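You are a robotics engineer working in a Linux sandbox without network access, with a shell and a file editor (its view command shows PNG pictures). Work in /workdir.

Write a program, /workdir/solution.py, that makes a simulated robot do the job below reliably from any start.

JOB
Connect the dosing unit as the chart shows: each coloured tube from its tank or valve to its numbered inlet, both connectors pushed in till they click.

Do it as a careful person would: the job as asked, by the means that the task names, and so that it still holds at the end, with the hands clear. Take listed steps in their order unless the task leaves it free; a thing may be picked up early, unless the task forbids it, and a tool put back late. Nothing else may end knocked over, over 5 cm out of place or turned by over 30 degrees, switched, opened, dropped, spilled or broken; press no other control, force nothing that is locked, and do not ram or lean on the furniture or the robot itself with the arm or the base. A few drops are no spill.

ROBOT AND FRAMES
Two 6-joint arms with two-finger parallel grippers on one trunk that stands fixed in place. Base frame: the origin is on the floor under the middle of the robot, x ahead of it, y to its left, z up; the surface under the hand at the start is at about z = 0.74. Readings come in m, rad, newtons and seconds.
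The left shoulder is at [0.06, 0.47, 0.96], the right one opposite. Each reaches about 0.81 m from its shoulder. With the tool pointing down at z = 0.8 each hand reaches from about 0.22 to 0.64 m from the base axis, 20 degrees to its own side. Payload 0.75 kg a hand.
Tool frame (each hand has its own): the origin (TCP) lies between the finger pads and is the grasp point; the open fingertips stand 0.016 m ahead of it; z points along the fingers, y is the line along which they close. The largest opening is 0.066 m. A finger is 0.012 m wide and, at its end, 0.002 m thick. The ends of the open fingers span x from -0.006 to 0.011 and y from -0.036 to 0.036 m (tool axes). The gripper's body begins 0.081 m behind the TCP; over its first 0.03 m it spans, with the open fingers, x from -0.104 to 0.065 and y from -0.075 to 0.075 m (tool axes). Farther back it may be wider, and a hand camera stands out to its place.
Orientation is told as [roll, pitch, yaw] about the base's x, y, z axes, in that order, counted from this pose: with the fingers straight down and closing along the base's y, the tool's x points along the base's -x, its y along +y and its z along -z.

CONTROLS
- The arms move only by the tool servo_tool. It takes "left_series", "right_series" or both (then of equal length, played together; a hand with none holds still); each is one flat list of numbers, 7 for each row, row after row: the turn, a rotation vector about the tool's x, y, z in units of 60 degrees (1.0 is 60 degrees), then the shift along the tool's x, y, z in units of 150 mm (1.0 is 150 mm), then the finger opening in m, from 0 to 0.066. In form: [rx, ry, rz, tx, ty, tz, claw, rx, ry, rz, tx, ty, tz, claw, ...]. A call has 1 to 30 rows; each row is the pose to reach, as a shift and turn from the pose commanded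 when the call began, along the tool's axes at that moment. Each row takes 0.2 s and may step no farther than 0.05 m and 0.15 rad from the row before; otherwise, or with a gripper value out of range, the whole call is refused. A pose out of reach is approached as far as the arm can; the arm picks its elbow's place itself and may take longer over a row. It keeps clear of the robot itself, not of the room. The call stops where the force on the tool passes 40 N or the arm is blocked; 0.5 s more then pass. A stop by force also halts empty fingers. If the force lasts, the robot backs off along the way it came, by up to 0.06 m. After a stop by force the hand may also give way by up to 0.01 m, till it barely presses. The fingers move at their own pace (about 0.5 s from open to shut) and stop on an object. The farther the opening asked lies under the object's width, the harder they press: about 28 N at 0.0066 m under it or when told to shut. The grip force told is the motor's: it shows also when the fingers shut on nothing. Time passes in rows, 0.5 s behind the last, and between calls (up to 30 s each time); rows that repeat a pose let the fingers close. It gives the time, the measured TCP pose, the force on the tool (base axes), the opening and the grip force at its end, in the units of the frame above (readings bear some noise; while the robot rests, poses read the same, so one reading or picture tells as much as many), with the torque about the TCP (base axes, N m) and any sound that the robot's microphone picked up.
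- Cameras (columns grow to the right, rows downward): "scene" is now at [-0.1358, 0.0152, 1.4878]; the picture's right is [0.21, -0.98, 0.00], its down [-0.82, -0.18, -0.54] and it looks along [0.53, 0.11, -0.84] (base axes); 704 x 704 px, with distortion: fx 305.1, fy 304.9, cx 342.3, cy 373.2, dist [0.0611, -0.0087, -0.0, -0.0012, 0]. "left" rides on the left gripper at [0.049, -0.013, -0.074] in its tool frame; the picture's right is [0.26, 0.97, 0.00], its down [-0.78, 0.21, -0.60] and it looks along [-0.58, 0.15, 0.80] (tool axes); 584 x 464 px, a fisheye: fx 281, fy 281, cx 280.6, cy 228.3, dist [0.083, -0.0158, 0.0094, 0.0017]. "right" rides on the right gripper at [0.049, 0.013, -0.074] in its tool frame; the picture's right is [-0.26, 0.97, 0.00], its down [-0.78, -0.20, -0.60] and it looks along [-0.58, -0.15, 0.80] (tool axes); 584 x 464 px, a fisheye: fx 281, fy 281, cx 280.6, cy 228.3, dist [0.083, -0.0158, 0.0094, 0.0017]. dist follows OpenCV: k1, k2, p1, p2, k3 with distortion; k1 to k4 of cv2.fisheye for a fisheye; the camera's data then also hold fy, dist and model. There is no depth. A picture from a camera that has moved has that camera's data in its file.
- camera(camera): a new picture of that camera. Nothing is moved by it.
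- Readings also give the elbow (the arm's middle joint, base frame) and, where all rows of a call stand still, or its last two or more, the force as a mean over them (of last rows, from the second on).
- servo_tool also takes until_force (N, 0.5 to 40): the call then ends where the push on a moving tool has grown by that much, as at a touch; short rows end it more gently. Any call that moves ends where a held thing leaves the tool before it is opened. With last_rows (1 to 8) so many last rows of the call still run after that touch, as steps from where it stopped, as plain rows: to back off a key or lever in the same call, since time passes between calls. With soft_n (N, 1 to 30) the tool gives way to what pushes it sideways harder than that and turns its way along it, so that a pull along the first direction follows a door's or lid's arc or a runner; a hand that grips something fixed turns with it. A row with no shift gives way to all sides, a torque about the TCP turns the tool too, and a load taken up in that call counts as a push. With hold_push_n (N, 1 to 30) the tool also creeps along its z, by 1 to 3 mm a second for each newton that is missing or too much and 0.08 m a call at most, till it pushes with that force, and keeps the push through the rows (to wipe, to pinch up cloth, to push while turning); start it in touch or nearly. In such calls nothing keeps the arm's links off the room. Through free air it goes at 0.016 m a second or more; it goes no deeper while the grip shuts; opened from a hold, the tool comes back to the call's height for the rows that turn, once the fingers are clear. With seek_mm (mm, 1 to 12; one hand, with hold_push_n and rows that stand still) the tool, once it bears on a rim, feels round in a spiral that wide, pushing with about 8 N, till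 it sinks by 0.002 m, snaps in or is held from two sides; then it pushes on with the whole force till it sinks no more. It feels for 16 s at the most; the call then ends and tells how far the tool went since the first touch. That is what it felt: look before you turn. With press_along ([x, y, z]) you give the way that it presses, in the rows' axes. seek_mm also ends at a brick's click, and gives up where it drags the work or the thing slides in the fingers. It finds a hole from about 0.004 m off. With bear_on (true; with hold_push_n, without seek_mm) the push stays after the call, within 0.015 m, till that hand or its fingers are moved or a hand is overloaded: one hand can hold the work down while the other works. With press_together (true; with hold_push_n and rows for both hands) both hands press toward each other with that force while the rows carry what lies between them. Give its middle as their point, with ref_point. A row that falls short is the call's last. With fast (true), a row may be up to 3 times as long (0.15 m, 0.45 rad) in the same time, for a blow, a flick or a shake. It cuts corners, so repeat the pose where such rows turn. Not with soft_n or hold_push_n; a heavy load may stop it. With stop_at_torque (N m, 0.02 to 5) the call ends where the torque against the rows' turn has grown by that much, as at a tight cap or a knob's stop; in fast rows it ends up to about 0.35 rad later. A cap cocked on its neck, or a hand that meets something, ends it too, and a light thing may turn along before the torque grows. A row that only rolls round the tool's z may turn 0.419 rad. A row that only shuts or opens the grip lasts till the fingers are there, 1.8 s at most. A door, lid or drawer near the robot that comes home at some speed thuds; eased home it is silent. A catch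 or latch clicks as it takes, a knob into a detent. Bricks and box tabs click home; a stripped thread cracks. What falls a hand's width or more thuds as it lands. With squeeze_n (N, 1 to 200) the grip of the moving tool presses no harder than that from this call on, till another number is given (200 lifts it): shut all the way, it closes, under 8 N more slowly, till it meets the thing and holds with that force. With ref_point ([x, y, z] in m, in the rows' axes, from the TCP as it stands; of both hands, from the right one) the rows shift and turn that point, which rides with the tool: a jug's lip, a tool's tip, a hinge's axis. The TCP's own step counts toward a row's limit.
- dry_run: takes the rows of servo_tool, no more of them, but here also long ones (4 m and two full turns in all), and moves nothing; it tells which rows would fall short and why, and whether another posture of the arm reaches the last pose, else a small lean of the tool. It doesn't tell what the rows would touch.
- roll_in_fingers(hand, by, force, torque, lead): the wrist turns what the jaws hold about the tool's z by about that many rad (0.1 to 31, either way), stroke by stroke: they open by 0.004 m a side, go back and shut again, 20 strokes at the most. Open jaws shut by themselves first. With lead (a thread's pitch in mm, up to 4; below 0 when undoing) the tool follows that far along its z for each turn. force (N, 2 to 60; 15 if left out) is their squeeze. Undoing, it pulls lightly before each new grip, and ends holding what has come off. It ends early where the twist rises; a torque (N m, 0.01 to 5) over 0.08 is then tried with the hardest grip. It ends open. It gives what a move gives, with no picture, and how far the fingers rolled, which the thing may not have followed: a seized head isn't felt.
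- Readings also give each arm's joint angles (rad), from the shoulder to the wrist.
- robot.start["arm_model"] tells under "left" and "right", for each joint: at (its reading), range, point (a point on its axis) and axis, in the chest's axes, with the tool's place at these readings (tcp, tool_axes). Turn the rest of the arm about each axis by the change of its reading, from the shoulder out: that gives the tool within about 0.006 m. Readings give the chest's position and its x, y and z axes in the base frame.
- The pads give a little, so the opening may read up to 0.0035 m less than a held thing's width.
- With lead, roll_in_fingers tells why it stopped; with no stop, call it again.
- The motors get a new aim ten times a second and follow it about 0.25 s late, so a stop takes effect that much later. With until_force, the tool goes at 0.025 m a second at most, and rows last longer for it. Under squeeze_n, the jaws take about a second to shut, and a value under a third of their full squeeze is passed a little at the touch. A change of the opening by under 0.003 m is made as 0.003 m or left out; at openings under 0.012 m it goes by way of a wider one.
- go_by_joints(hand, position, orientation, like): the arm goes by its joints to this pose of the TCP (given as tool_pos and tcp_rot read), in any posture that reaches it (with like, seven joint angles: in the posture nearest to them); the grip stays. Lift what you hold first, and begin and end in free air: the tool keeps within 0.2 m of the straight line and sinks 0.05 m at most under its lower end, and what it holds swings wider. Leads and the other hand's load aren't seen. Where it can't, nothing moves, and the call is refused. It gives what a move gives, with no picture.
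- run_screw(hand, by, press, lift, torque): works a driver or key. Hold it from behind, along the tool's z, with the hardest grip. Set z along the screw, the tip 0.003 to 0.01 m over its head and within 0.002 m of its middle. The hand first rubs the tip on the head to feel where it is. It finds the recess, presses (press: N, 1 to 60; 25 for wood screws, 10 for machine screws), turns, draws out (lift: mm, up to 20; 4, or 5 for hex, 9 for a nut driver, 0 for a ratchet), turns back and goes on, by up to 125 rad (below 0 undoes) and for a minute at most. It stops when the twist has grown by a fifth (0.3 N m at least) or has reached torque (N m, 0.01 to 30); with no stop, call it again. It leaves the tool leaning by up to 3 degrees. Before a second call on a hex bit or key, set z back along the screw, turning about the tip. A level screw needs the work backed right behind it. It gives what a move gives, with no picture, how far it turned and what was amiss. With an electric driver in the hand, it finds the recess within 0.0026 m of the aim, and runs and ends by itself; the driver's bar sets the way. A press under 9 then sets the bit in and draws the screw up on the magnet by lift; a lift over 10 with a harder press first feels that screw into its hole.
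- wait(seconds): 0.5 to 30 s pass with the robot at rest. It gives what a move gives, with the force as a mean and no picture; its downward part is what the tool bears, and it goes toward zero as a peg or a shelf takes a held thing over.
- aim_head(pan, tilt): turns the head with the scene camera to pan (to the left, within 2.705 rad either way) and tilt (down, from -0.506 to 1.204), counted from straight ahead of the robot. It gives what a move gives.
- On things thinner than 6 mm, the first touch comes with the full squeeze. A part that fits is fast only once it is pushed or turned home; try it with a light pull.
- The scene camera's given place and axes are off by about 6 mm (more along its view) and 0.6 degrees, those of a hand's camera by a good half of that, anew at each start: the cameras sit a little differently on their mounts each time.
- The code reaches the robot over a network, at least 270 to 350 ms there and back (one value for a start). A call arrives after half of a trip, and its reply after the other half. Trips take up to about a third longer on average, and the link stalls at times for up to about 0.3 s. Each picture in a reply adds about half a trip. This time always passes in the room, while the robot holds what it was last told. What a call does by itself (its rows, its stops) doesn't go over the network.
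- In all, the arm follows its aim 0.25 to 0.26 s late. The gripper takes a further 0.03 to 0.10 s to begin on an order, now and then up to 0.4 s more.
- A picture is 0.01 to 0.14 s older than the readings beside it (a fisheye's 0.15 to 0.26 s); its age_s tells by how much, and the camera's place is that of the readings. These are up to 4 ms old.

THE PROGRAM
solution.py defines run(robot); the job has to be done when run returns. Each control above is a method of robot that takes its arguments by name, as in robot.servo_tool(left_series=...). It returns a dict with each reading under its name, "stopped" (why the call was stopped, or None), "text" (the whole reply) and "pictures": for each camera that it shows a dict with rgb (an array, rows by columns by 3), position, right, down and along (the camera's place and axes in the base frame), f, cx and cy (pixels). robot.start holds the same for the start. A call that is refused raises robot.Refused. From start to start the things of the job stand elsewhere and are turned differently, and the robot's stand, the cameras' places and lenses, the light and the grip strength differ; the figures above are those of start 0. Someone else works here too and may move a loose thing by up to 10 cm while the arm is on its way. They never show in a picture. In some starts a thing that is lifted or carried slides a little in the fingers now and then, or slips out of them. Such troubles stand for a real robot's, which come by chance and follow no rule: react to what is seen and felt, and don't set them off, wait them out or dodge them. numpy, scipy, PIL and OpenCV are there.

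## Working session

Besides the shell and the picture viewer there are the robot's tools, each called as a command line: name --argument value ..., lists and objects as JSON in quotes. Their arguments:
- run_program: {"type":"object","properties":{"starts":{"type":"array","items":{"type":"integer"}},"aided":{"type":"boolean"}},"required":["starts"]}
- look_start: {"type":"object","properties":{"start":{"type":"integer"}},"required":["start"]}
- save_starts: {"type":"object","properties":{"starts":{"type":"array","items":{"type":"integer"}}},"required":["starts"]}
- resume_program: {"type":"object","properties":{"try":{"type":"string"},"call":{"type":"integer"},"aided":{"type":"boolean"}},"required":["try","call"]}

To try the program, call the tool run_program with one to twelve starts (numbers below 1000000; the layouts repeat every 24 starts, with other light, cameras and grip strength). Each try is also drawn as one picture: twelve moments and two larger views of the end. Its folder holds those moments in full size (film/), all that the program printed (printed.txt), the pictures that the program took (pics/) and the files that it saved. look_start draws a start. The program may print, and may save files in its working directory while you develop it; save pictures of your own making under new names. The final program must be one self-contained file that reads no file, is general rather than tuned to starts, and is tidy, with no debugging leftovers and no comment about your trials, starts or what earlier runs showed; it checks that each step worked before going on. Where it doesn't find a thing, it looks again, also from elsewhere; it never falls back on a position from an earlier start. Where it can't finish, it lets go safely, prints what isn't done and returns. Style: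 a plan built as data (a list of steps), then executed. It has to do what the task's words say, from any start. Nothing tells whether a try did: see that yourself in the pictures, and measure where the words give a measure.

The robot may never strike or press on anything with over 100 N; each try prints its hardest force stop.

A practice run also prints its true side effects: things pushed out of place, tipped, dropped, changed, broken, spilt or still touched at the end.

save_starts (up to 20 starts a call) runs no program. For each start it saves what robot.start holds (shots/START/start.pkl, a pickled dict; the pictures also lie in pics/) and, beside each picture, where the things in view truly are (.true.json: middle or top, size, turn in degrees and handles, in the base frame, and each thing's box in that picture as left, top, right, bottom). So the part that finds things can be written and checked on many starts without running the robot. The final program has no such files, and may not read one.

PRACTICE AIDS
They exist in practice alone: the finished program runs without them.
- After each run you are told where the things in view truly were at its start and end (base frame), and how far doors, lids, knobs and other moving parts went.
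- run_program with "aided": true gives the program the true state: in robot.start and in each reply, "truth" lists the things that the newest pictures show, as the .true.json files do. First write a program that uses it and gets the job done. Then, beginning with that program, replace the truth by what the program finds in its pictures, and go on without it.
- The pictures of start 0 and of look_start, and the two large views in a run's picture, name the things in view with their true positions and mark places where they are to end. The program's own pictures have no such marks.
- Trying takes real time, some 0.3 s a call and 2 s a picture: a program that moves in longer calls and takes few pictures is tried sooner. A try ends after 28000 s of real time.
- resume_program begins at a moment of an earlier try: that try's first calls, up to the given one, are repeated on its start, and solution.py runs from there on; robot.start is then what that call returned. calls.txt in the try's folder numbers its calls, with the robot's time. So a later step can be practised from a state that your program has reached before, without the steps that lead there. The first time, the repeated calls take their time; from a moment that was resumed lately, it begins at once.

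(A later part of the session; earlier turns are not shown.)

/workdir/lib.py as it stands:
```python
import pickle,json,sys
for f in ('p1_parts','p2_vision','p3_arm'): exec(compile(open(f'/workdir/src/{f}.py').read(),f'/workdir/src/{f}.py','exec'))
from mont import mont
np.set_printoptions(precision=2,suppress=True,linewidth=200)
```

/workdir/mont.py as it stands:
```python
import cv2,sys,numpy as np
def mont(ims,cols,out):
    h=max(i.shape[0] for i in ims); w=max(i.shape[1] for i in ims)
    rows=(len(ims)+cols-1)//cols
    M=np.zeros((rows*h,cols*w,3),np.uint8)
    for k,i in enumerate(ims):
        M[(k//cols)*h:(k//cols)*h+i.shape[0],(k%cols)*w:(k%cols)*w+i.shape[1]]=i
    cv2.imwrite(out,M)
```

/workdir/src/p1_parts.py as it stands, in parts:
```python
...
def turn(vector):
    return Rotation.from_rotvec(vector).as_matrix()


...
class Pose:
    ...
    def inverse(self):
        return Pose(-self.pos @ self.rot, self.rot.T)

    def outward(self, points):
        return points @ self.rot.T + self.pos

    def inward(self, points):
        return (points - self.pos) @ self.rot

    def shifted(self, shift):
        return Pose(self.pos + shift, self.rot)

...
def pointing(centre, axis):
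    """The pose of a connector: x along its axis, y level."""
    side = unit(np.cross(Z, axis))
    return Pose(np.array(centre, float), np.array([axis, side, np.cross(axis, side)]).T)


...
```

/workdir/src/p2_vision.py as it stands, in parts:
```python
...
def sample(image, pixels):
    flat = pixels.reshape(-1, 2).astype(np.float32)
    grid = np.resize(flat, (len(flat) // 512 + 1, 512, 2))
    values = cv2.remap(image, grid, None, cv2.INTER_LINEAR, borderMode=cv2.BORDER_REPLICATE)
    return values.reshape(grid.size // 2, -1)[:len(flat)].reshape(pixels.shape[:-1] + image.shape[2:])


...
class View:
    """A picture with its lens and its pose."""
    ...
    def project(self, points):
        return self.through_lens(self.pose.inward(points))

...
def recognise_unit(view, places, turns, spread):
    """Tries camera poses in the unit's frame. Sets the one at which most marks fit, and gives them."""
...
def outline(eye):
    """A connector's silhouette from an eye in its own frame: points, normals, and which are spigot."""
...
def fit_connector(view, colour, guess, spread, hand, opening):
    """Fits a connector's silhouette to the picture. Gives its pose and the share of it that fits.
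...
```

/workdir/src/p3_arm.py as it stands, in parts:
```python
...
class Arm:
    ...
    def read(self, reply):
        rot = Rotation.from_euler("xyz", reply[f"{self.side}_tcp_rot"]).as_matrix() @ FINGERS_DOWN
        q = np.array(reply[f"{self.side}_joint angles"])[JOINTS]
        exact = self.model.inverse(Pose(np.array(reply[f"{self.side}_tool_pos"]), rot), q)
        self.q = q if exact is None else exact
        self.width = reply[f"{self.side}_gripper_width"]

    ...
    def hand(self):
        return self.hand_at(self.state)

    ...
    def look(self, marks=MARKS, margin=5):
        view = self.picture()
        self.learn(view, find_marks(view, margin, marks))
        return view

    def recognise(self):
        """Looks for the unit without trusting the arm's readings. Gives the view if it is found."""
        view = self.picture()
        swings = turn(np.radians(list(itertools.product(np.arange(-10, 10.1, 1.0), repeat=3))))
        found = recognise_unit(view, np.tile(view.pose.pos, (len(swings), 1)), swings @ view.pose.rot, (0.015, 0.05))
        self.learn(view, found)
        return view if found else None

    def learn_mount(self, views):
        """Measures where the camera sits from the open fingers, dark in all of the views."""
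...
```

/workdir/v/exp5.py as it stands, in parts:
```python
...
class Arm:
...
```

```bash
cd /workdir && cat v/exp5.py | tail -120; ls runs; cat runs/013_start0/calls.txt | head -60 | cut -c1-160
```

```text
    return Rotation.from_rotvec(rotvec).as_matrix()


def rotvec(matrix):
    return Rotation.from_matrix(matrix).as_rotvec()


def attitude(heading, pitch, lean=0.0):
    """Tool axes: fingers pitched forward, leaned about the heading, then headed (degrees)."""
    h, p, l = np.radians([heading, pitch, lean])
    return turn(Z * h) @ turn(X * l) @ turn(-Y * p) @ FINGERS_DOWN


class Kinematics:
    def __init__(self, model, chest, chest_axes):
        self.zero = np.array(model["at"])[JOINTS]
        self.limits = np.array(model["range"])[JOINTS]
        self.points = np.array(model["point"])[JOINTS] @ chest_axes + chest
        self.axes = unit(np.array(model["axis"])[JOINTS] @ chest_axes)
        self.tcp = np.array(model["tcp"]) @ chest_axes + chest
        self.tool = Rotation.from_matrix((np.array(model["tool_axes"]) @ chest_axes).T).as_matrix()

    def forward(self, q):
        """TCP position, tool axes and Jacobian at these joint angles."""
        rot, shift, axes, points = np.eye(3), np.zeros(3), [], []
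        for step, point, axis in zip(turn(self.axes * (q - self.zero)[:, None]), self.points, self.axes):
            axes.append(rot @ axis)
            points.append(rot @ point + shift)
            shift = shift + rot @ (point - step @ point)
            rot = rot @ step
        pos, axes = rot @ self.tcp + shift, np.array(axes)
        return pos, rot @ self.tool, np.vstack([np.cross(axes, pos - np.array(points)).T, axes.T])

    def inverse(self, pos, rot, q):
        """Joint angles near q for this pose, or None."""
        for _ in range(40):
            p, r, jac = self.forward(q)
            miss = np.r_[pos - p, rotvec(rot @ r.T)]
            if np.abs(miss).max() < 2e-5:
                return q
            dq = np.linalg.solve(jac.T @ jac + 1e-5 * np.eye(6), jac.T @ miss)
            q = q + dq * min(1.0, 0.35 / np.abs(dq).max())
        return None

LOG=[]
class Arm:
    def __init__(s,robot,side):
        s.robot=robot;s.side=side;st=robot.start
        s.kin=Kinematics(st['arm_model'][side],np.array(st['chest position']),np.array(st['chest axes']))
        s.read(st);s.cmd=(s.pos,s.rot);s.w=.066
        s.lag=np.array([[2.5,8,9,4,4,3],[-2.5,-19,-8,-4,-4,-3]])*1e-3
    def read(s,o):
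        s.pos=np.array(o[s.side+'_tool_pos']);s.rot=Rotation.from_euler('xyz',o[s.side+'_tcp_rot']).as_matrix()@FINGERS_DOWN
        s.q=s.kin.inverse(s.pos,s.rot,np.array(o[s.side+'_joint angles'])[JOINTS])
        s.force=np.array(o.get(s.side+'_mean force',o[s.side+'_wrist_force']))
    def send(s,poses,w=None,**kw):
        s.w=s.w if w is None else w;p0,R0=s.cmd;rows=[]
        for p,R in poses: rows+=[*(rotvec(R0.T@R)/np.radians(60)),*(R0.T@(p-p0)/.15),s.w]
        o=s.robot.servo_tool(**{s.side+'_series':[float(x) for x in rows]},**kw);s.read(o)
        s.cmd=(s.pos,s.rot) if o['stopped'] else poses[-1]
        o['cmd']=(s.side,)+tuple(s.cmd);LOG.append(o)
        for k in o:
            if k.startswith(('stopped in','heard')) or 'reach' in k: print('  !!',k,o[k])
        return o
    def go(s,p,R=None,w=None,step=.04,hold=0,**kw):
        p0,R0=s.cmd;R=R0 if R is None else R;d=np.array(p)-p0;rv=rotvec(R@R0.T)
        n=int(max(1,np.ceil(np.linalg.norm(d)/step),np.ceil(np.linalg.norm(rv)/.13)))
        return s.send([(p0+d*k/n,turn(rv*k/n)@R0) for k in list(range(1,n+1))+[n]*hold],w,**kw)
    def fine(s,p,R,**kw):
        q0=s.q;qd=s.kin.inverse(p,R,q0);dq=qd-q0
        qc=qd+np.where(dq>0,s.lag[0],s.lag[1])*np.clip(np.abs(dq)/.002,0,1)
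        o=s.go(*s.kin.forward(qc)[:2],**kw)
        for j in range(6):
            if abs(s.q[j]-q0[j])>.004 and j<3: k=0 if s.q[j]>q0[j] else 1;s.lag[k,j]+=.6*(qc[j]-s.q[j]-s.lag[k,j])
        print('   miss',(s.pos-p)*1e3,'dq',dq*1e3,'e',(qc-s.q)*1e3)
        return o

def push(L,u,R,conn,at,fmax=24):
    p0=L.pos.copy();side=np.zeros(3);f=2
    for it in range(22):
        s=(L.pos-p0)@u;dev=L.pos-p0-s*u
        side-=np.clip(dev*1e3*1.2,-3,3)
        q0=L.kin.inverse(p0+u*(s+.001),R,L.q);J=L.kin.forward(q0)[2]
        dq=np.linalg.solve(J,np.r_[u,0,0,0])
        F=u*f+side
        e=J.T@np.r_[F,np.cross(at,F)]/STIFFNESS+np.where(dq>0,L.lag[0],L.lag[1])
        o=L.go(*L.kin.forward(q0+e)[:2],step=.03)
        s=(L.pos-p0)@u;dev=L.pos-p0-s*u
        print('f',f,'side',side,'s %.1f'%(s*1e3),'dev',dev*1e3,'rot',np.degrees(rotvec(L.rot@R.T)),'F',L.force,'e',(q0+e-L.q)*1e3,end=' ');conn()
        if o['stopped'] or 'heard' in o: break
        if np.linalg.norm(dev)<.0012 or it%2: f+=1.5
def run(robot):
    np.set_printoptions(precision=1,suppress=True,linewidth=200)
    LOG.append(robot.start)
    A={k:Arm(robot,k) for k in('left','right')}
    for k,sg in(('left',1),('right',-1)):
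        o=robot.go_by_joints(hand=k,position=[.3,.42*sg,.95],orientation=[0,0,0]);A[k].read(o);A[k].cmd=(A[k].pos,A[k].rot)
    def conn(c,col,near):
        o=robot.camera(camera=c);LOG.append(o)
        t=min((x for x in o['truth'] if x['name']==col+' connector'),key=lambda x:np.linalg.norm(np.array(x['centre'])-near))
        print('   truth',t['centre'],t['yaw']+90,t['tilt']);return t
    E={'left':(turn(np.radians([-1.8,1,2.7])),np.array([2.3,5.9,-4.9])*1e-3),'right':(turn(np.radians([-3.2,-2.5,5])),np.array([-1.5,5,3])*1e-3)}
    for side,col,near,hy,P,lean in [('left','purple',.067,.005,22,-15)]:
        L=A[side];D,d=E[side];H=np.array([.5257,hy,.7858])
        t=conn('scene',col,[.45,near,.75]);C=np.array(t['centre']);yaw=t['yaw']+90
        a=turn(Z*np.radians(yaw))@X
        G=C-a*.007+[0,0,.009]-d;RG=D.T@attitude(yaw,P)
        L.go(G+[0,0,.06],RG,w=.036)
        L.fine(G+[0,0,.015],RG);L.fine(G,RG,step=.005);conn(side,col,C)
        L.go(L.cmd[0],w=0,hold=3)
        L.go(L.cmd[0]+[-.01,0,.05])
        RI=D.T@attitude(0,P,lean)
        L.go(H-[.029+.045,0,0]+[-.007,0,.009]-d,RI)
        t=conn(side,col,H);RI=turn(-Z*np.radians(t['yaw']+90))@L.rot
        for gap in (.03,.02,.011,.004,.001):
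            L.fine(L.pos+D.T@(H-[.029+gap,0,0]-t['centre']),RI,step=.005);t=conn(side,col,H)
        L.pos=L.pos+D.T@((H-t['centre'])*[0,1,1])
        pickle.dump((L.pos,L.rot,L.q,L.cmd,L.lag,RI),open('state.pkl','wb'))
        push(L,D.T@X,RI,lambda:conn(side,col,H),np.array([.007,0,-.009]))
    pickle.dump(LOG,open('log.pkl','wb'))
003_start0
004_start0
005_start0
005_start2
006_start0
007_start0
008_start0
009_start0
010_start0
011_start0
012_start0
012_start15
012_start23
012_start4
012_start6
012_start8
013_start0
014_start0
1 1.8 s go_by_joints
2 3.9 s go_by_joints
3 4.3 s camera
4 7.5 s servo_tool
5 8.8 s servo_tool
6 10.7 s servo_tool
7 11.0 s camera
8 13.0 s servo_tool
9 14.3 s servo_tool
10 15.7 s servo_tool
11 16.0 s camera
12 17.9 s servo_tool
13 18.2 s camera
14 19.9 s servo_tool
15 20.3 s camera
16 21.7 s servo_tool
17 22.1 s camera
18 23.5 s servo_tool
19 23.8 s camera
20 25.1 s servo_tool
21 25.5 s camera
22 26.8 s servo_tool
23 27.2 s camera
24 28.5 s servo_tool
25 28.9 s camera
26 30.1 s servo_tool
27 30.4 s camera
28 31.6 s servo_tool
29 32.0 s camera
30 33.2 s servo_tool
31 33.6 s camera
32 35.0 s servo_tool
33 35.4 s camera
34 36.6 s servo_tool
35 37.0 s camera
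36 38.2 s servo_tool
37 38.7 s camera
38 39.9 s servo_tool
39 40.2 s camera
40 41.4 s servo_tool
41 41.8 s camera
42 43.0 s servo_tool
43 43.5 s camera
44 44.7 s servo_tool
45 45.1 s camera
```

View /workdir/start0/pics/000_scene.png

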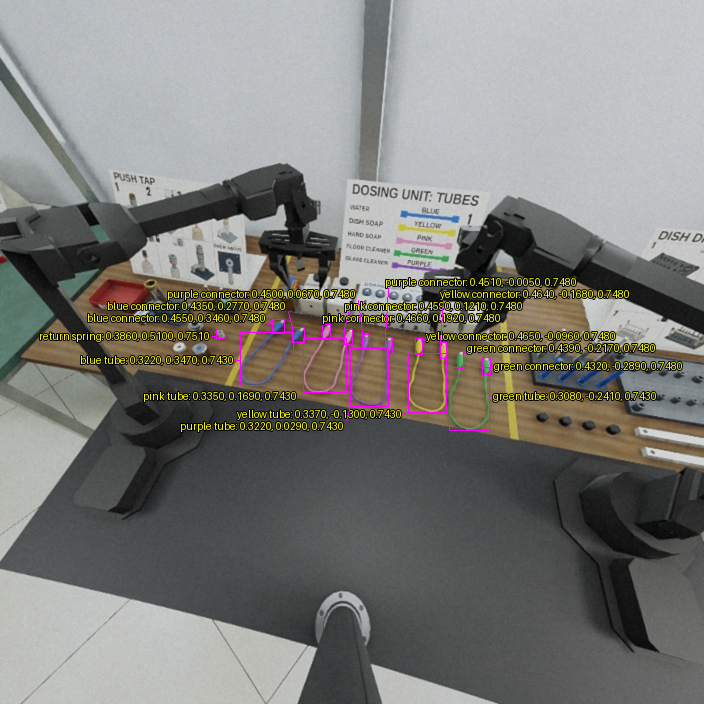

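```bash
cd /workdir && cat > t14.py <<'E'
from lib import *
import glob
for st in range(24):
    T=json.load(open(f'shots/{st}/pics/000_scene.true.json'))['things']
    C=[x for x in T if 'connector' in x['name']]
    U=[x for x in T if 'dosing' in x['name'] or 'unit' in x['name']]
    s=''
    for c in sorted(C,key=lambda c:-c['centre'][1]): s+=' %s(%d,%d,%d)'%(c['name'][0:2],c['centre'][0]*1e3,c['centre'][1]*1e3,(c['yaw']+90+180)%360-180)
    print(st,[(u['name'],u.get('centre',u.get('top'))) for u in U][:1],s)
E
python t14.py; python - <<'E'
import json
T=json.load(open('/workdir/shots/0/pics/000_scene.true.json'))
for t in T['things']: print(t)
E
```

```text
0 []  bl(455,346,-16) bl(435,277,-16) pi(466,192,-6) pi(459,121,-6) pu(450,67,1) pu(451,-5,1) ye(465,-96,-1) ye(464,-168,-1) gr(439,-217,-5) gr(432,-289,-5)
1 []  bl(394,328,-27) bl(361,264,-27) pi(440,213,-20) pi(415,145,-20) pu(416,68,-11) pu(402,-3,-11) ye(454,-63,14) ye(465,-135,10) gr(468,-215,-14) gr(453,-272,-14)
2 []  bl(421,267,28) bl(438,197,33) pi(459,75,-10) pi(453,7,-10) pu(428,-52,-12) pu(413,-122,-12) ye(457,-198,-3) ye(453,-270,-3) gr(445,-348,13) gr(461,-419,13)
3 []  bl(429,361,-23) bl(405,334,-9) pi(479,197,-28) pi(439,138,-32) pu(450,71,5) pu(468,5,5) ye(472,-55,-28) ye(438,-117,-26) gr(415,-203,35) gr(457,-262,35)
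4 []  bl(446,261,-12) bl(431,190,-12) pi(438,82,-13) pi(422,11,-13) pu(449,-45,0) pu(454,-115,0) ye(445,-164,-21) ye(418,-231,-22) gr(414,-293,33) gr(453,-353,33)
5 []  bl(323,318,49) bl(379,305,58) pi(458,207,-10) pi(445,136,-8) pu(452,46,12) pu(467,-25,12) ye(444,-76,21) ye(468,-142,21) gr(464,-243,-14) gr(448,-265,2)
6 []  bl(425,338,-37) bl(382,280,-37) pi(458,203,-26) pi(427,138,-26) pu(453,85,-10) pu(440,14,-10) ye(440,-84,-3) ye(436,-156,-3) gr(400,-192,5) gr(406,-264,5)
7 []  bl(453,337,-5) bl(446,265,-5) pi(408,180,-25) pi(377,115,-25) pu(403,41,5) pu(410,-31,5) ye(458,-84,1) ye(458,-159,1) gr(407,-190,-17) gr(392,-268,-19)
8 []  bl(430,416,8) bl(439,344,8) pi(450,222,4) pi(455,150,4) pu(440,115,3) ye(452,78,3) pu(443,43,1) ye(455,6,3) gr(425,-131,-3) gr(421,-203,-3)
9 []  bl(459,322,-26) bl(427,257,-26) pi(445,192,14) pi(463,123,15) pu(417,48,-154) pu(417,-23,156) ye(471,-126,3) ye(481,-193,1) gr(420,-232,-4) gr(412,-303,-6)
10 []  bl(379,232,17) bl(401,163,17) pi(431,106,7) pi(439,34,7) pu(413,-19,21) pu(419,-87,18) ye(395,-182,0) ye(409,-250,-1) gr(423,-307,-5) gr(417,-378,-5)
11 []  bl(425,416,11) bl(429,348,10) pi(425,244,-21) pi(415,170,-20) pu(464,114,-19) pu(441,46,-19) ye(407,-6,-12) ye(393,-76,-12) gr(441,-167,-12) gr(425,-237,-12)
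12 []  bl(436,360,3) bl(440,288,3) pi(433,183,0) pi(424,109,1) pu(406,70,-7) pu(415,1,-5) ye(434,-84,18) ye(456,-153,18) gr(430,-245,12) gr(445,-315,12)
13 []  bl(458,348,3) bl(462,276,3) pi(458,198,15) pi(475,129,13) pu(471,79,-26) pu(438,15,-25) ye(413,-81,-6) ye(405,-153,-6) gr(475,-209,2) gr(478,-281,2)
14 []  bl(407,339,-4) bl(402,268,-4) pi(416,189,35) pi(458,130,35) pu(413,54,-10) pu(398,-15,-12) ye(480,-85,-7) ye(471,-156,-7) gr(431,-221,7) gr(439,-293,7)
15 []  bl(419,214,29) bl(434,143,28) pi(448,74,9) pi(457,21,15) pu(413,-27,17) pu(452,-83,21) ye(444,-153,-22) ye(406,-216,-20) gr(453,-317,1) gr(455,-389,1)
16 []  bl(411,339,13) bl(427,269,13) pi(407,188,26) pi(435,124,27) pu(429,54,-12) pu(407,-6,-9) ye(414,-50,-21) ye(414,-115,-18) gr(453,-196,-10) gr(441,-267,-10)
17 []  bl(427,336,4) bl(431,264,4) pi(424,210,10) pi(437,139,10) pu(412,81,12) pu(429,11,11) ye(433,-58,-21) ye(411,-128,-19) gr(445,-222,-17) gr(424,-291,-17)
18 []  bl(466,368,-31) bl(429,306,-31) pi(396,180,-3) pi(392,108,-3) pu(451,56,-6) pu(443,-15,-6) ye(418,-70,7) ye(427,-142,7) gr(474,-225,-5) gr(468,-297,-5)
19 []  bl(452,378,8) bl(462,307,8) pi(382,199,23) pi(410,132,23) pu(393,68,14) pu(404,9,19) ye(433,-70,-16) ye(414,-133,-13) gr(470,-206,6) gr(478,-278,6)
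20 []  bl(375,313,30) bl(406,249,26) pi(363,188,23) pi(404,125,21) pu(418,70,-2) pu(422,2,0) ye(430,-63,21) ye(456,-130,21) gr(403,-226,28) gr(437,-290,28)
21 []  bl(455,224,-11) bl(441,153,-11) pi(394,86,7) pi(402,14,7) pu(457,-36,1) pu(459,-108,0) ye(402,-144,-4) ye(389,-217,-7) gr(440,-282,-30) gr(403,-344,-31)
22 []  bl(422,296,0) bl(422,224,0) pi(418,134,-13) pi(402,63,-13) pu(421,5,-11) pu(408,-66,-11) ye(397,-110,14) ye(414,-180,14) gr(455,-281,-1) gr(454,-353,-1)
23 []  bl(425,321,36) bl(468,263,36) pi(390,192,25) pi(421,126,24) pu(438,63,-12) pu(366,-19,-26) ye(422,-54,17) ye(442,-123,17) gr(439,-225,22) gr(465,-292,22)
{'name': 'green tube', 'centre': [0.308, -0.241, 0.743], 'corners': [[0.235, -0.209, 0.742], [0.24, -0.267, 0.742], [0.405, -0.286, 0.748], [0.412, -0.214, 0.748]], 'top_z': 0.748, 'box': [449, 367, 489, 430]}
{'name': 'green connector', 'centre': [0.439, -0.217, 0.748], 'size': [0.017, 0.017, 0.058], 'yaw': -95.0, 'tilt': 90, 'foot_top_z': [0.74, 0.757], 'box': [457, 351, 463, 368]}
{'name': 'green connector', 'centre': [0.432, -0.289, 0.748], 'size': [0.017, 0.017, 0.058], 'yaw': -95.0, 'tilt': 90, 'foot_top_z': [0.74, 0.757], 'box': [482, 357, 490, 374]}
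{'name': 'pink tube', 'centre': [0.335, 0.169, 0.743], 'corners': [[0.262, 0.141, 0.742], [0.432, 0.123, 0.748], [0.439, 0.195, 0.748], [0.267, 0.206, 0.742]], 'top_z': 0.748, 'box': [303, 338, 346, 392]}
{'name': 'pink connector', 'centre': [0.466, 0.192, 0.748], 'size': [0.017, 0.017, 0.058], 'yaw': -96.0, 'tilt': 90, 'foot_top_z': [0.74, 0.757], 'box': [322, 324, 330, 339]}
{'name': 'pink connector', 'centre': [0.459, 0.121, 0.748], 'size': [0.017, 0.017, 0.058], 'yaw': -96.0, 'tilt': 90, 'foot_top_z': [0.74, 0.757], 'box': [344, 329, 352, 344]}
{'name': 'blue tube', 'centre': [0.322, 0.347, 0.743], 'corners': [[0.245, 0.332, 0.742], [0.409, 0.285, 0.748], [0.429, 0.354, 0.748], [0.262, 0.395, 0.742]], 'top_z': 0.748, 'box': [240, 332, 293, 385]}
{'name': 'blue connector', 'centre': [0.455, 0.346, 0.748], 'size': [0.017, 0.017, 0.058], 'yaw': -106.0, 'tilt': 90, 'foot_top_z': [0.74, 0.757], 'box': [272, 319, 284, 333]}
{'name': 'blue connector', 'centre': [0.435, 0.277, 0.748], 'size': [0.017, 0.017, 0.058], 'yaw': -106.0, 'tilt': 90, 'foot_top_z': [0.74, 0.757], 'box': [292, 327, 304, 342]}
{'name': 'yellow tube', 'centre': [0.337, -0.13, 0.743], 'corners': [[0.269, -0.095, 0.742], [0.267, -0.165, 0.742], [0.437, -0.168, 0.748], [0.438, -0.096, 0.748]], 'top_z': 0.748, 'box': [408, 353, 446, 412]}
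{'name': 'yellow connector', 'centre': [0.465, -0.096, 0.748], 'size': [0.017, 0.017, 0.058], 'yaw': -91.0, 'tilt': 90, 'foot_top_z': [0.74, 0.757], 'box': [415, 338, 422, 354]}
{'name': 'yellow connector', 'centre': [0.464, -0.168, 0.748], 'size': [0.017, 0.017, 0.058], 'yaw': -91.0, 'tilt': 90, 'foot_top_z': [0.74, 0.757], 'box': [440, 342, 446, 358]}
{'name': 'purple tube', 'centre': [0.322, 0.029, 0.743], 'corners': [[0.254, 0.063, 0.742], [0.253, -0.007, 0.742], [0.424, -0.006, 0.748], [0.423, 0.066, 0.748]], 'top_z': 0.748, 'box': [350, 348, 388, 406]}
{'name': 'purple connector', 'centre': [0.45, 0.067, 0.748], 'size': [0.017, 0.017, 0.058], 'yaw': -89.0, 'tilt': 90, 'foot_top_z': [0.74, 0.757], 'box': [362, 334, 369, 349]}
{'name': 'purple connector', 'centre': [0.451, -0.005, 0.748], 'size': [0.017, 0.017, 0.058], 'yaw': -89.0, 'tilt': 90, 'foot_top_z': [0.74, 0.757], 'box': [385, 337, 392, 353]}
{'name': 'return spring', 'centre': [0.386, 0.51, 0.751], 'size': [0.019, 0.018, 0.022], 'yaw': -90.0, 'tilt': 0, 'foot_top_z': [0.74, 0.762], 'box': [216, 329, 225, 338]}
```

```bash
cd /workdir && cat > t15.py <<'E'
from lib import *
def scene_unit(view):
    x,y,yaw=np.meshgrid(np.arange(.42,.62,.004),np.arange(-.22,.22,.004),np.radians(np.arange(-9,9.1,1.5)))
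    origins=np.stack([x.ravel(),y.ravel(),np.full(x.size,TABLE_IN_BASE-TABLE)],1);back=turn(-Z*yaw.reshape(-1,1))
    return recognise_unit(view,np.einsum('nij,nj->ni',back,view.told.pos-origins),back@view.told.rot,(.008,.012))
ims=[]
for st in (0,4,6,8,15,23):
    L=pickle.load(open(f'runs/012_start{st}/log.pkl','rb'))
    v=View([o['pictures']['scene'] for o in L[1:] if 'scene' in o.get('pictures',{})][0]);f=scene_unit(v)
    x,y=np.meshgrid(np.arange(.1,-.36,-.0012),np.arange(.48,-.45,-.0012),indexing='ij')
    ims.append(sample(v.rgb,v.project(np.stack([x,y,np.full_like(x,LYING)],-1))).astype(np.uint8))
from PIL import Image
Image.fromarray(np.vstack([np.hstack(ims[i:i+2]) for i in (0,2,4)])).save('v/top.png')
E
python t15.py
```

```text
(no output)
```

View /workdir/v/top.png

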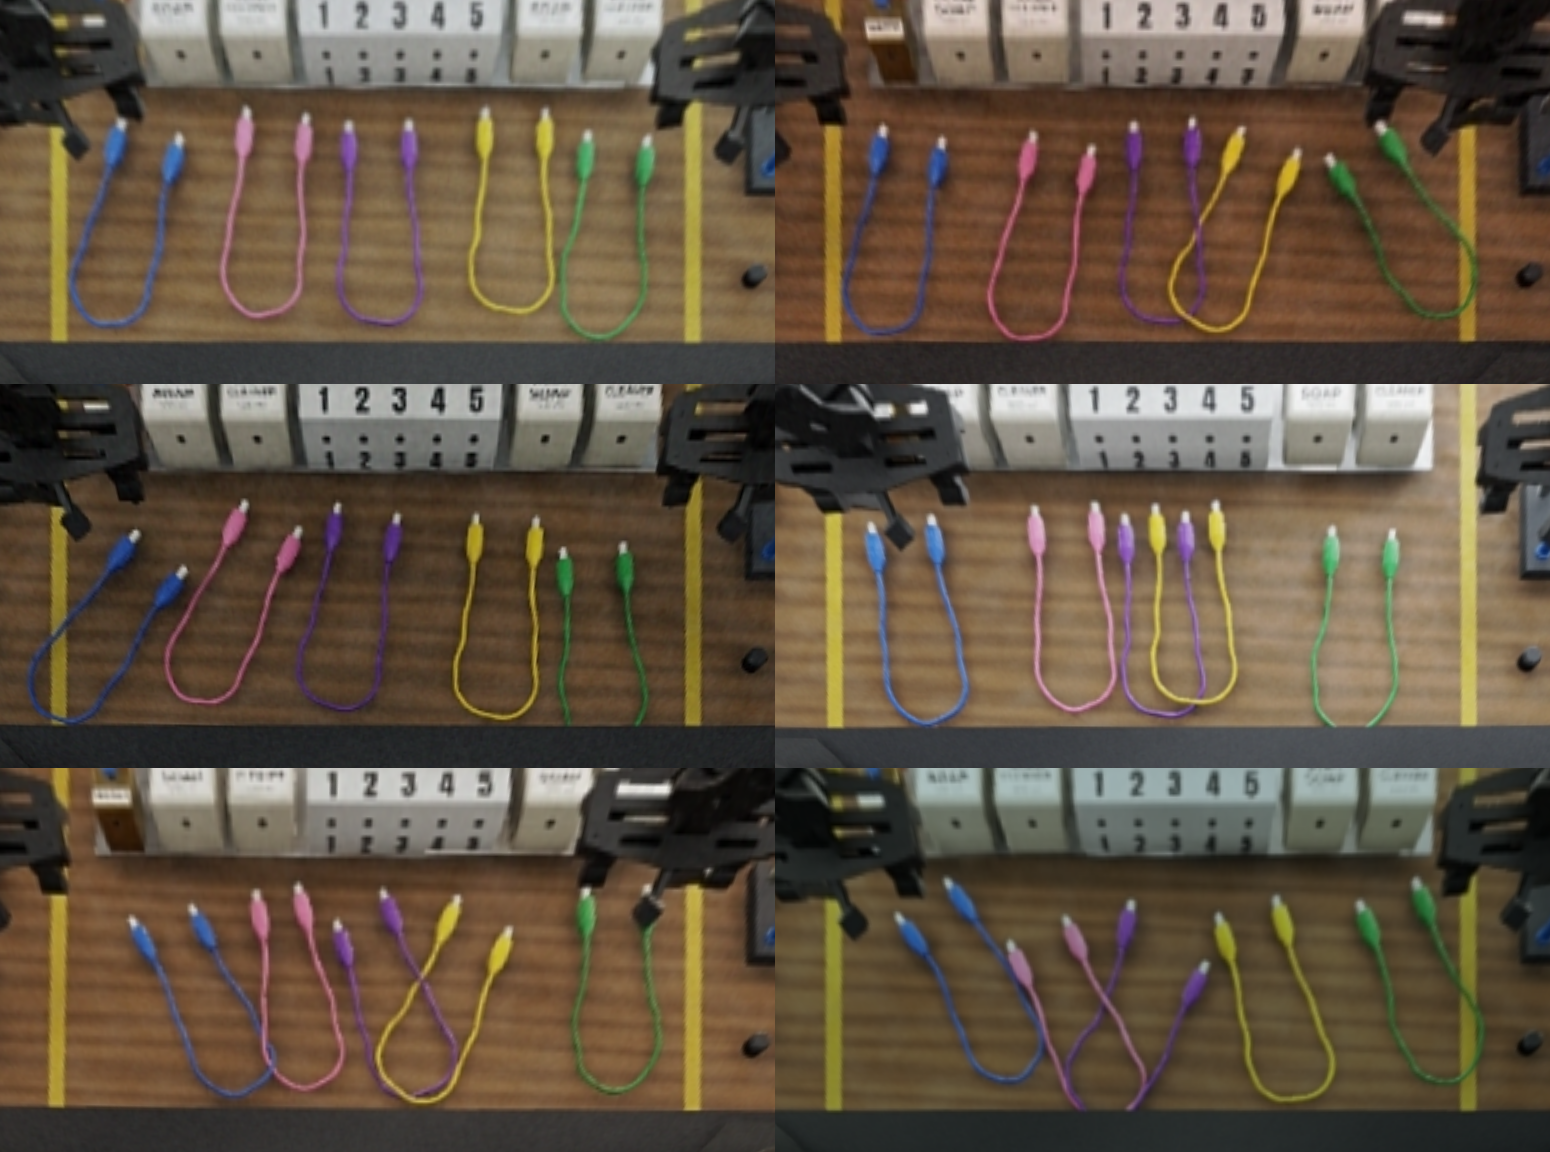

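```bash
cd /workdir && python - <<'E'
import json,pickle,numpy as np
from PIL import Image
T=json.load(open('shots/9/pics/000_scene.true.json'))
for t in T['things']:
    if 'purple' in t['name']: print(t)
ims=[Image.open('shots/9/pics/000_scene.png').crop((200,260,520,460)).resize((960,600),Image.LANCZOS),Image.open('shots/9/pics/000_right.png'),Image.open('shots/9/pics/000_left.png')]
o=Image.new('RGB',(960+584,928));o.paste(ims[0],(0,0));o.paste(ims[1],(960,0));o.paste(ims[2],(960,464));o.save('v/a.png')
s=pickle.load(open('shots/9/start.pkl','rb'));print(s['arm_model']['left'])
L=pickle.load(open('runs/013_start0/log.pkl','rb'))
print([k for k in L[-2]]); print(L[-2]['text'])
E
```

```text
{'name': 'purple tube', 'centre': [0.302, 0.013, 0.746], 'corners': [[0.231, 0.044, 0.743], [0.232, -0.015, 0.742], [0.393, -0.011, 0.748], [0.393, 0.037, 0.748]], 'top_z': 0.751, 'box': [341, 430, 373, 486]}
{'name': 'purple connector', 'centre': [0.417, 0.048, 0.75], 'size': [0.017, 0.017, 0.058], 'yaw': 116.0, 'tilt': 96, 'foot_top_z': [0.739, 0.761], 'box': [345, 414, 354, 430]}
{'name': 'purple connector', 'centre': [0.417, -0.023, 0.748], 'size': [0.017, 0.017, 0.058], 'yaw': 66.0, 'tilt': 90, 'foot_top_z': [0.74, 0.757], 'box': [367, 418, 377, 432]}
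{'at': [0.90129, 0.25395, 0.00017, 1.31999, 0.0, 1.58127, 0.89692], 'range': [[-3.05433, 3.05433], [-1.81514, 1.22173], [0.0, 0.0], [0.03491, 3.10669], [-3.05433, 3.05433], [-1.8326, 2.19911], [-3.05433, 3.05433]], 'point': [[0.06, 0.47, -0.048], [0.06, 0.47, 0.0], [0.06, 0.47, 0.0], [0.1425, 0.3657, 0.2754], [0.2667, 0.2089, 0.2748], [0.3287, 0.1304, 0.2745], [0.3278, 0.1316, 0.1697]], 'axis': [[0.0, 0.0, -1.0], [0.7841, 0.6206, 0.0], [0.0, 0.0, 0.0], [0.7841, 0.6206, 0.0], [-0.6206, 0.7841, 0.0031], [0.7841, 0.6206, 0.0], [0.0085, -0.0107, 0.9999]], 'slides': [False, False, False, False, False, False, False], 'tcp': [0.3271, 0.1326, 0.0748], 'tool_axes': [[-1.0, 0.0036, 0.0077], [0.0037, 0.9999, 0.0107], [-0.0077, 0.0107, -0.9999]]}
['stopped', 'text', 't', 'left_tool_pos', 'left_tcp_rot', 'left_wrist_force', 'left_moment', 'left_gripper_width', 'left_gripper_force', 'left_joint angles', 'left_elbow', 'right_tool_pos', 'right_tcp_rot', 'right_wrist_force', 'right_moment', 'right_gripper_width', 'right_gripper_force', 'right_joint angles', 'right_elbow', "left joints allow a turn about the tool's z of", 'chest position', 'chest axes', 'head pan, tilt', 'heard', 'truth', 'pictures', 'cmd']
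t: 44.7
left_tool_pos: [0.502, 0.0053, 0.7959]
left_tcp_rot: [-0.221, -0.412, 0.04]
left_wrist_force: [-16.2, -0.1, -1.8]
left_moment: [0.07, 0.18, -0.2]
left_gripper_width: 0.0156
left_gripper_force: 27.8
left_joint angles: [0.864, 0.953, 0.0, 0.997, -0.244, 0.775, 0.995]
left_elbow: [0.2411, 0.2581, 1.0849]
right_tool_pos: [0.2979, -0.4201, 0.9459]
right_tcp_rot: [-0.005, 0.019, -0.002]
right_wrist_force: [1.1, 0.6, 0.4]
right_moment: [0.02, 0.06, 0.01]
right_gripper_width: 0.066
right_gripper_force: 0.1
right_joint angles: [0.208, -0.29, 0.0, 2.267, 0.0, 1.183, 0.209]
right_elbow: [0.032, -0.476, 1.2651]
left joints allow a turn about the tool's z of: [4.014, -1.92]
chest position: [-0.0002, -0.0, 0.9601]
chest axes: [[1.0, 0.0, 0.0002], [0.0, 1.0, 0.0001], [-0.0002, -0.0001, 1.0]]
head pan, tilt: [0.211, 1.002]
heard: snap
```

View /workdir/v/a.png

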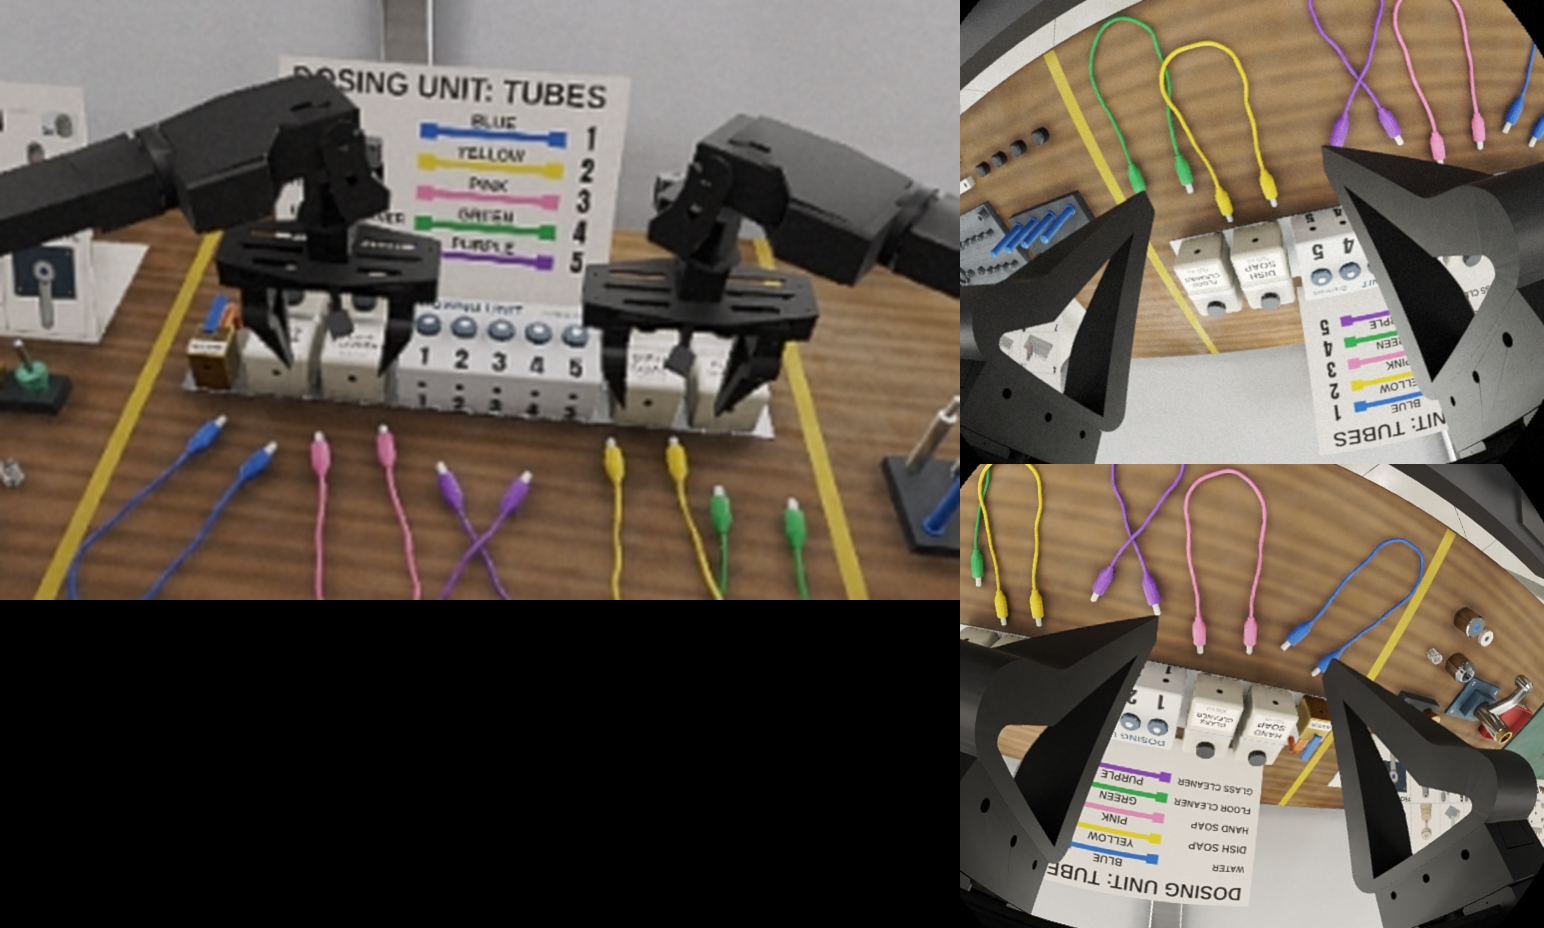

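```bash
cd /workdir && cut -c1-250 runs/013_start0/printed.txt | tail -32; cut -c1-250 runs/014_start0/printed.txt | tail -20
```

```text
   truth [0.45, 0.067, 0.748] 1.0 90
   miss [3.4 0.6 1.8] dq [ -2.7  86.8  -4.3 -22.4 -86.3  40.3] e [ -1.5   7.1  -3.4  14.3  -6.5 -13.1]
   miss [-0.   3.9 -2.7] dq [  1.   29.    3.3   6.1 -28.1   1.7] e [ 2.1  5.3  1.4 17.2 -6.6 -9.9]
   truth [0.45, 0.067, 0.748] 1.0 90
   truth [0.453, 0.005, 0.787] -1.0 90
   miss [ 1.2  4.3 -3.8] dq [-17.7  32.6 -61.4  10.9  27.3 -14.2] e [ 1.8  1.7 -7.8  9.1 -2.   0.1]
   truth [0.468, 0.01, 0.781] 0.0 90
   miss [ 1.   3.4 -0.2] dq [ -8.5  17.5 -49.9  20.9  15.  -25.3] e [ 2.3  3.9 -6.1 11.9 -8.9 -1.7]
   truth [0.478, 0.008, 0.787] 0.0 90
   miss [ 0.7  2.2 -0.7] dq [-10.5  21.9 -37.3  20.   -0.2 -22.1] e [  1.9   4.5 -10.6  16.3  -2.   -9.1]
   truth [0.486, 0.006, 0.784] 0.0 90
   miss [-0.5  1.7 -1. ] dq [-11.   13.5 -33.9  23.6  12.  -27.8] e [ -0.    6.  -16.3  17.5   4.2 -11.3]
   truth [0.492, 0.007, 0.785] 0.0 90
   miss [0.8 1.  0.8] dq [ -5.5  11.2 -25.4  18.    7.7 -16.5] e [-0.1  4.9 -9.7 14.9 -4.1 -7.8]
   truth [0.497, 0.005, 0.787] 0.0 90
f 2 side [0. 0. 0.] s 1.5 dev [0.1 1.3 0.7] rot [ 0.7 -0.4 -0.3] F [-4.2  2.6  0.5] e [-16.2   4.7 -11.5  13.4  -4.9  -2.1]    truth [0.498, 0.007, 0.786] 0.0 90
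f 2 side [-0.1 -1.6 -0.8] s 2.5 dev [ 0.   0.5 -0. ] rot [ 0.5 -0.3 -0.1] F [-4.4  4.1  1.5] e [ -4.7   4.4 -11.5  13.8  -4.3  -7. ]    truth [0.499, 0.006, 0.786] 0.0 90
f 3.5 side [-0.1 -2.2 -0.8] s 3.1 dev [-0.   0.   0.1] rot [ 0.4 -0.3 -0.4] F [-6.1  3.4  0.5] e [-11.4   4.7 -15.8   8.   -2.2   0.3]    truth [0.5, 0.005, 0.786] 0.0 90
f 5.0 side [-0.1 -2.2 -0.9] s 3.4 dev [-0.  -0.1  0.1] rot [ 0.3 -0.3 -0.5] F [-5.8  2.4  0.2] e [-22.9   6.  -20.3   4.7   0.3   0.5]    truth [0.5, 0.005, 0.786] 0.0 90
f 6.5 side [-0.1 -2.1 -1.1] s 5.0 dev [0.  0.1 0.2] rot [ 0.4 -0.4 -0.6] F [-6.3  3.5 -0.2] e [-34.1   3.2 -16.2   5.2  -2.5   2.1]    truth [0.501, 0.005, 0.786] 0.0 91
f 8.0 side [-0.1 -2.2 -1.4] s 8.3 dev [ 0.  -0.  -0.1] rot [ 0.2 -0.7 -0.6] F [-8.4  1.9 -1.5] e [-42.6   0.7 -15.2   3.8   2.7   4.1]    truth [0.505, 0.005, 0.786] 0.0 91
f 9.5 side [-0.1 -2.2 -1.2] s 10.2 dev [ 0.   0.1 -0.2] rot [ 0.1 -0.5 -0.5] F [-10.1   2.5  -1.5] e [-55.2   2.8 -22.2  -1.8   1.8   1.5]    truth [0.507, 0.005, 0.786] 0.0 90
f 11.0 side [-0.1 -2.3 -1. ] s 11.4 dev [-0.  -0.1  0.1] rot [ 0.4 -0.3 -0.6] F [-15.1   4.5  -0.2] e [-66.3  -0.  -18.2  -5.9  -9.1   4.4]    truth [0.508, 0.005, 0.786] 0.0 90
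f 12.5 side [-0.1 -2.2 -1.1] s 11.9 dev [-0.  -0.1  0.3] rot [ 0.5 -0.  -0.4] F [-16.3   6.3   0.3] e [-79.4  -0.7 -16.5 -10.8 -16.8   3. ]    truth [0.508, 0.005, 0.786] 0.0 90
f 14.0 side [-0.1 -2.1 -1.5] s 12.8 dev [-0.  -0.3 -0. ] rot [ 0.1 -0.3 -0.1] F [-17.1   4.5   1.1] e [-91.9   1.  -23.2  -8.1  -7.   -8. ]    truth [0.509, 0.005, 0.786] 0.0 90
f 15.5 side [-0.1 -1.7 -1.5] s 12.9 dev [-0.  -0.1  0.1] rot [ 0.4 -0.3 -0.4] F [-18.1   2.4  -1. ] e [-107.4    2.   -26.2  -11.1   -9.8   -1.7]    truth [0.509, 0.005, 0.786] 0.0 90
  !! heard snap
f 17.0 side [-0.  -1.6 -1.6] s 16.8 dev [0.  0.9 0.4] rot [ 0.3 -0.7 -0.7] F [-16.2  -0.1  -1.8] e [-114.9   -2.1  -20.4  -12.    -7.2    7.3]    truth [0.513, 0.005, 0.786] 0.0 90
f 17.0 t 45.9 s 17.0 dev [0.  0.4 0.5] rot [ 0.3 -0.3 -0.4] F [-23.2   6.2   1.6] e [-119.3    4.4  -31.4  -14.4   -8.    -2.5] 79.48618581251162 28.1
f 18.0 t 47.0 s 17.2 dev [0.  0.3 0.5] rot [ 0.3 -0.1 -0.4] F [-24.    3.7   1.3] e [-126.1    2.8  -29.1  -21.   -12.     2.2] 84.7775767516607 28.3
  !! stopped in row 1 (left hand) the arm was blocked; the commanded pose is now the measured one
f 19.0 t 48.4 s 17.2 dev [0.  0.1 0.1] rot [ 0.4 -0.2 -0.4] F [ 1.  -0.5  3.3] e [-135.     0.8  -28.3  -19.3  -14.3   -1.1] 0.0 28.3
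```

```bash
cd /workdir && cat > t16.py <<'E'
from lib import *
import time
from PIL import Image
L=pickle.load(open('runs/012_start0/log.pkl','rb'))
class R: start=L[0]
side='left'
pics=[o for o in L[1:] if 'pose' in o and o['pose'][0]==side];pics=[pics[i] for i in (1,0,5,6,2,3,4)]
it=iter(pics);R.camera=staticmethod(lambda camera:next(it))
O=np.array([.5259,.005,.7856])
a=Arm(R,side);a.base=Pose(-O,np.eye(3));views=[]
for k,o in enumerate(pics):
    a.q=o['pose'][3]
    v=a.recognise() if k==0 else a.look(margin=7);views.append(v)
    if k==3:a.learn_mount(views)
L=pickle.load(open('runs/013_start0/log.pkl','rb'))
ims=[];n=0
for i,o in enumerate(L[1:],1):
    if 'left_tool_pos' in o: a.read(o);continue
    if 'left' not in o['pictures']: continue
    n+=1
    if n>9: break
    it=iter([o]);v=a.look()
    t=min((x for x in o['truth'] if x['name']=='purple connector'),key=lambda x:np.linalg.norm(np.array(x['centre'])-O-a.hand.pos))
    T=pointing(np.array(t['centre'])-O,turn(Z*np.radians(t['yaw']+90))@X)
    t0=time.time()
    g=T.shifted(np.array([.002,0,-.001]))
    p,q=fit_connector(v,'purple',g,[.003,.0012,.002,.07,.04],a.hand,a.width if n>1 else .036)
    h=a.hand.inverse()@p
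    print(n,[m.port or 'd' for m,_ in v.found],'err',(p.pos-T.pos)*1e3,'axis',np.degrees(p.rot[:,0]),'q %.2f'%q,'held',h.pos*1e3,np.degrees(h.rot[:,0]),'%.2f'%(time.time()-t0))
    im=cv2.resize(v.rgb.astype(np.uint8),None,fx=3,fy=3,interpolation=cv2.INTER_CUBIC)
    for u in v.project(p.outward(outline(p.inward(v.pose.pos))[0])): cv2.circle(im,tuple(int(x) for x in u*3+1),1,(0,255,0),-1)
    for u in v.project(MARK_POINTS): cv2.circle(im,tuple(int(x) for x in u*3+1),3,(255,0,0),-1)
    for m,u in v.found: cv2.circle(im,tuple(int(x) for x in u*3+1),8,(255,255,0),1)
    c=v.project(p.pos)*3
    ims.append(im[int(c[1])-330:int(c[1])+330,int(c[0])-250:int(c[0])+250])
Image.fromarray(np.vstack([np.hstack(ims[:3]),np.hstack(ims[3:6])])).save('v/a.png')
E
python t16.py
```

```text
1 ['inlet 1', 'inlet 2'] err [ 1.78  0.18 -1.25] axis [57.29  0.49 -0.05] q 0.86 held [-6.25 -1.29 14.95] [-53.11  -1.18  21.46] 0.06
2 ['WATER', 'HAND SOAP', 'inlet 3', 'DISH SOAP'] err [ 5.09  0.41 -3.84] axis [57.27 -0.67  1.61] q 0.57 held [-9.11  0.24 18.02] [-53.68  -1.28  19.98] 0.05
3 ['HAND SOAP'] err [ 1.8  -0.41 -1.02] axis [57.29 -0.43 -0.55] q 0.58 held [-7.   -0.4  14.99] [-52.92  -1.5   21.9 ] 0.04
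4 ['HAND SOAP', 'inlet 3', 'inlet 5'] err [ 4.85 -0.52 -3.98] axis [57.17  0.12  3.86] q 0.68 held [-9.12 -0.09 18.25] [-54.34  -1.97  18.06] 0.04
5 ['HAND SOAP', 'inlet 3', 'inlet 5'] err [ 3.9   0.12 -2.8 ] axis [57.24  0.24  2.53] q 0.61 held [-8.68  0.02 17.45] [-53.92  -1.44  19.32] 0.04
6 ['HAND SOAP', 'inlet 5'] err [ 3.26 -0.44 -2.38] axis [57.26  0.04  2.07] q 0.51 held [-8.26 -0.15 16.72] [-53.74  -1.49  19.82] 0.04
7 ['HAND SOAP', 'inlet 5'] err [ 2.6   0.27 -2.21] axis [57.29  0.68  0.08] q 0.70 held [-8.03  0.04 16.33] [-53.13  -0.44  21.45] 0.04
8 ['inlet 5'] err [ 3.77 -0.42 -2.45] axis [57.29  0.29  0.61] q 0.74 held [-8.59  0.2  17.26] [-53.29  -0.53  21.04] 0.04
9 ['inlet 5'] err [ 2.76 -0.35 -2.65] axis [57.29  0.41 -0.69] q 0.74 held [-8.03  0.07 16.26] [-52.86  -0.31  22.1 ] 0.04
```

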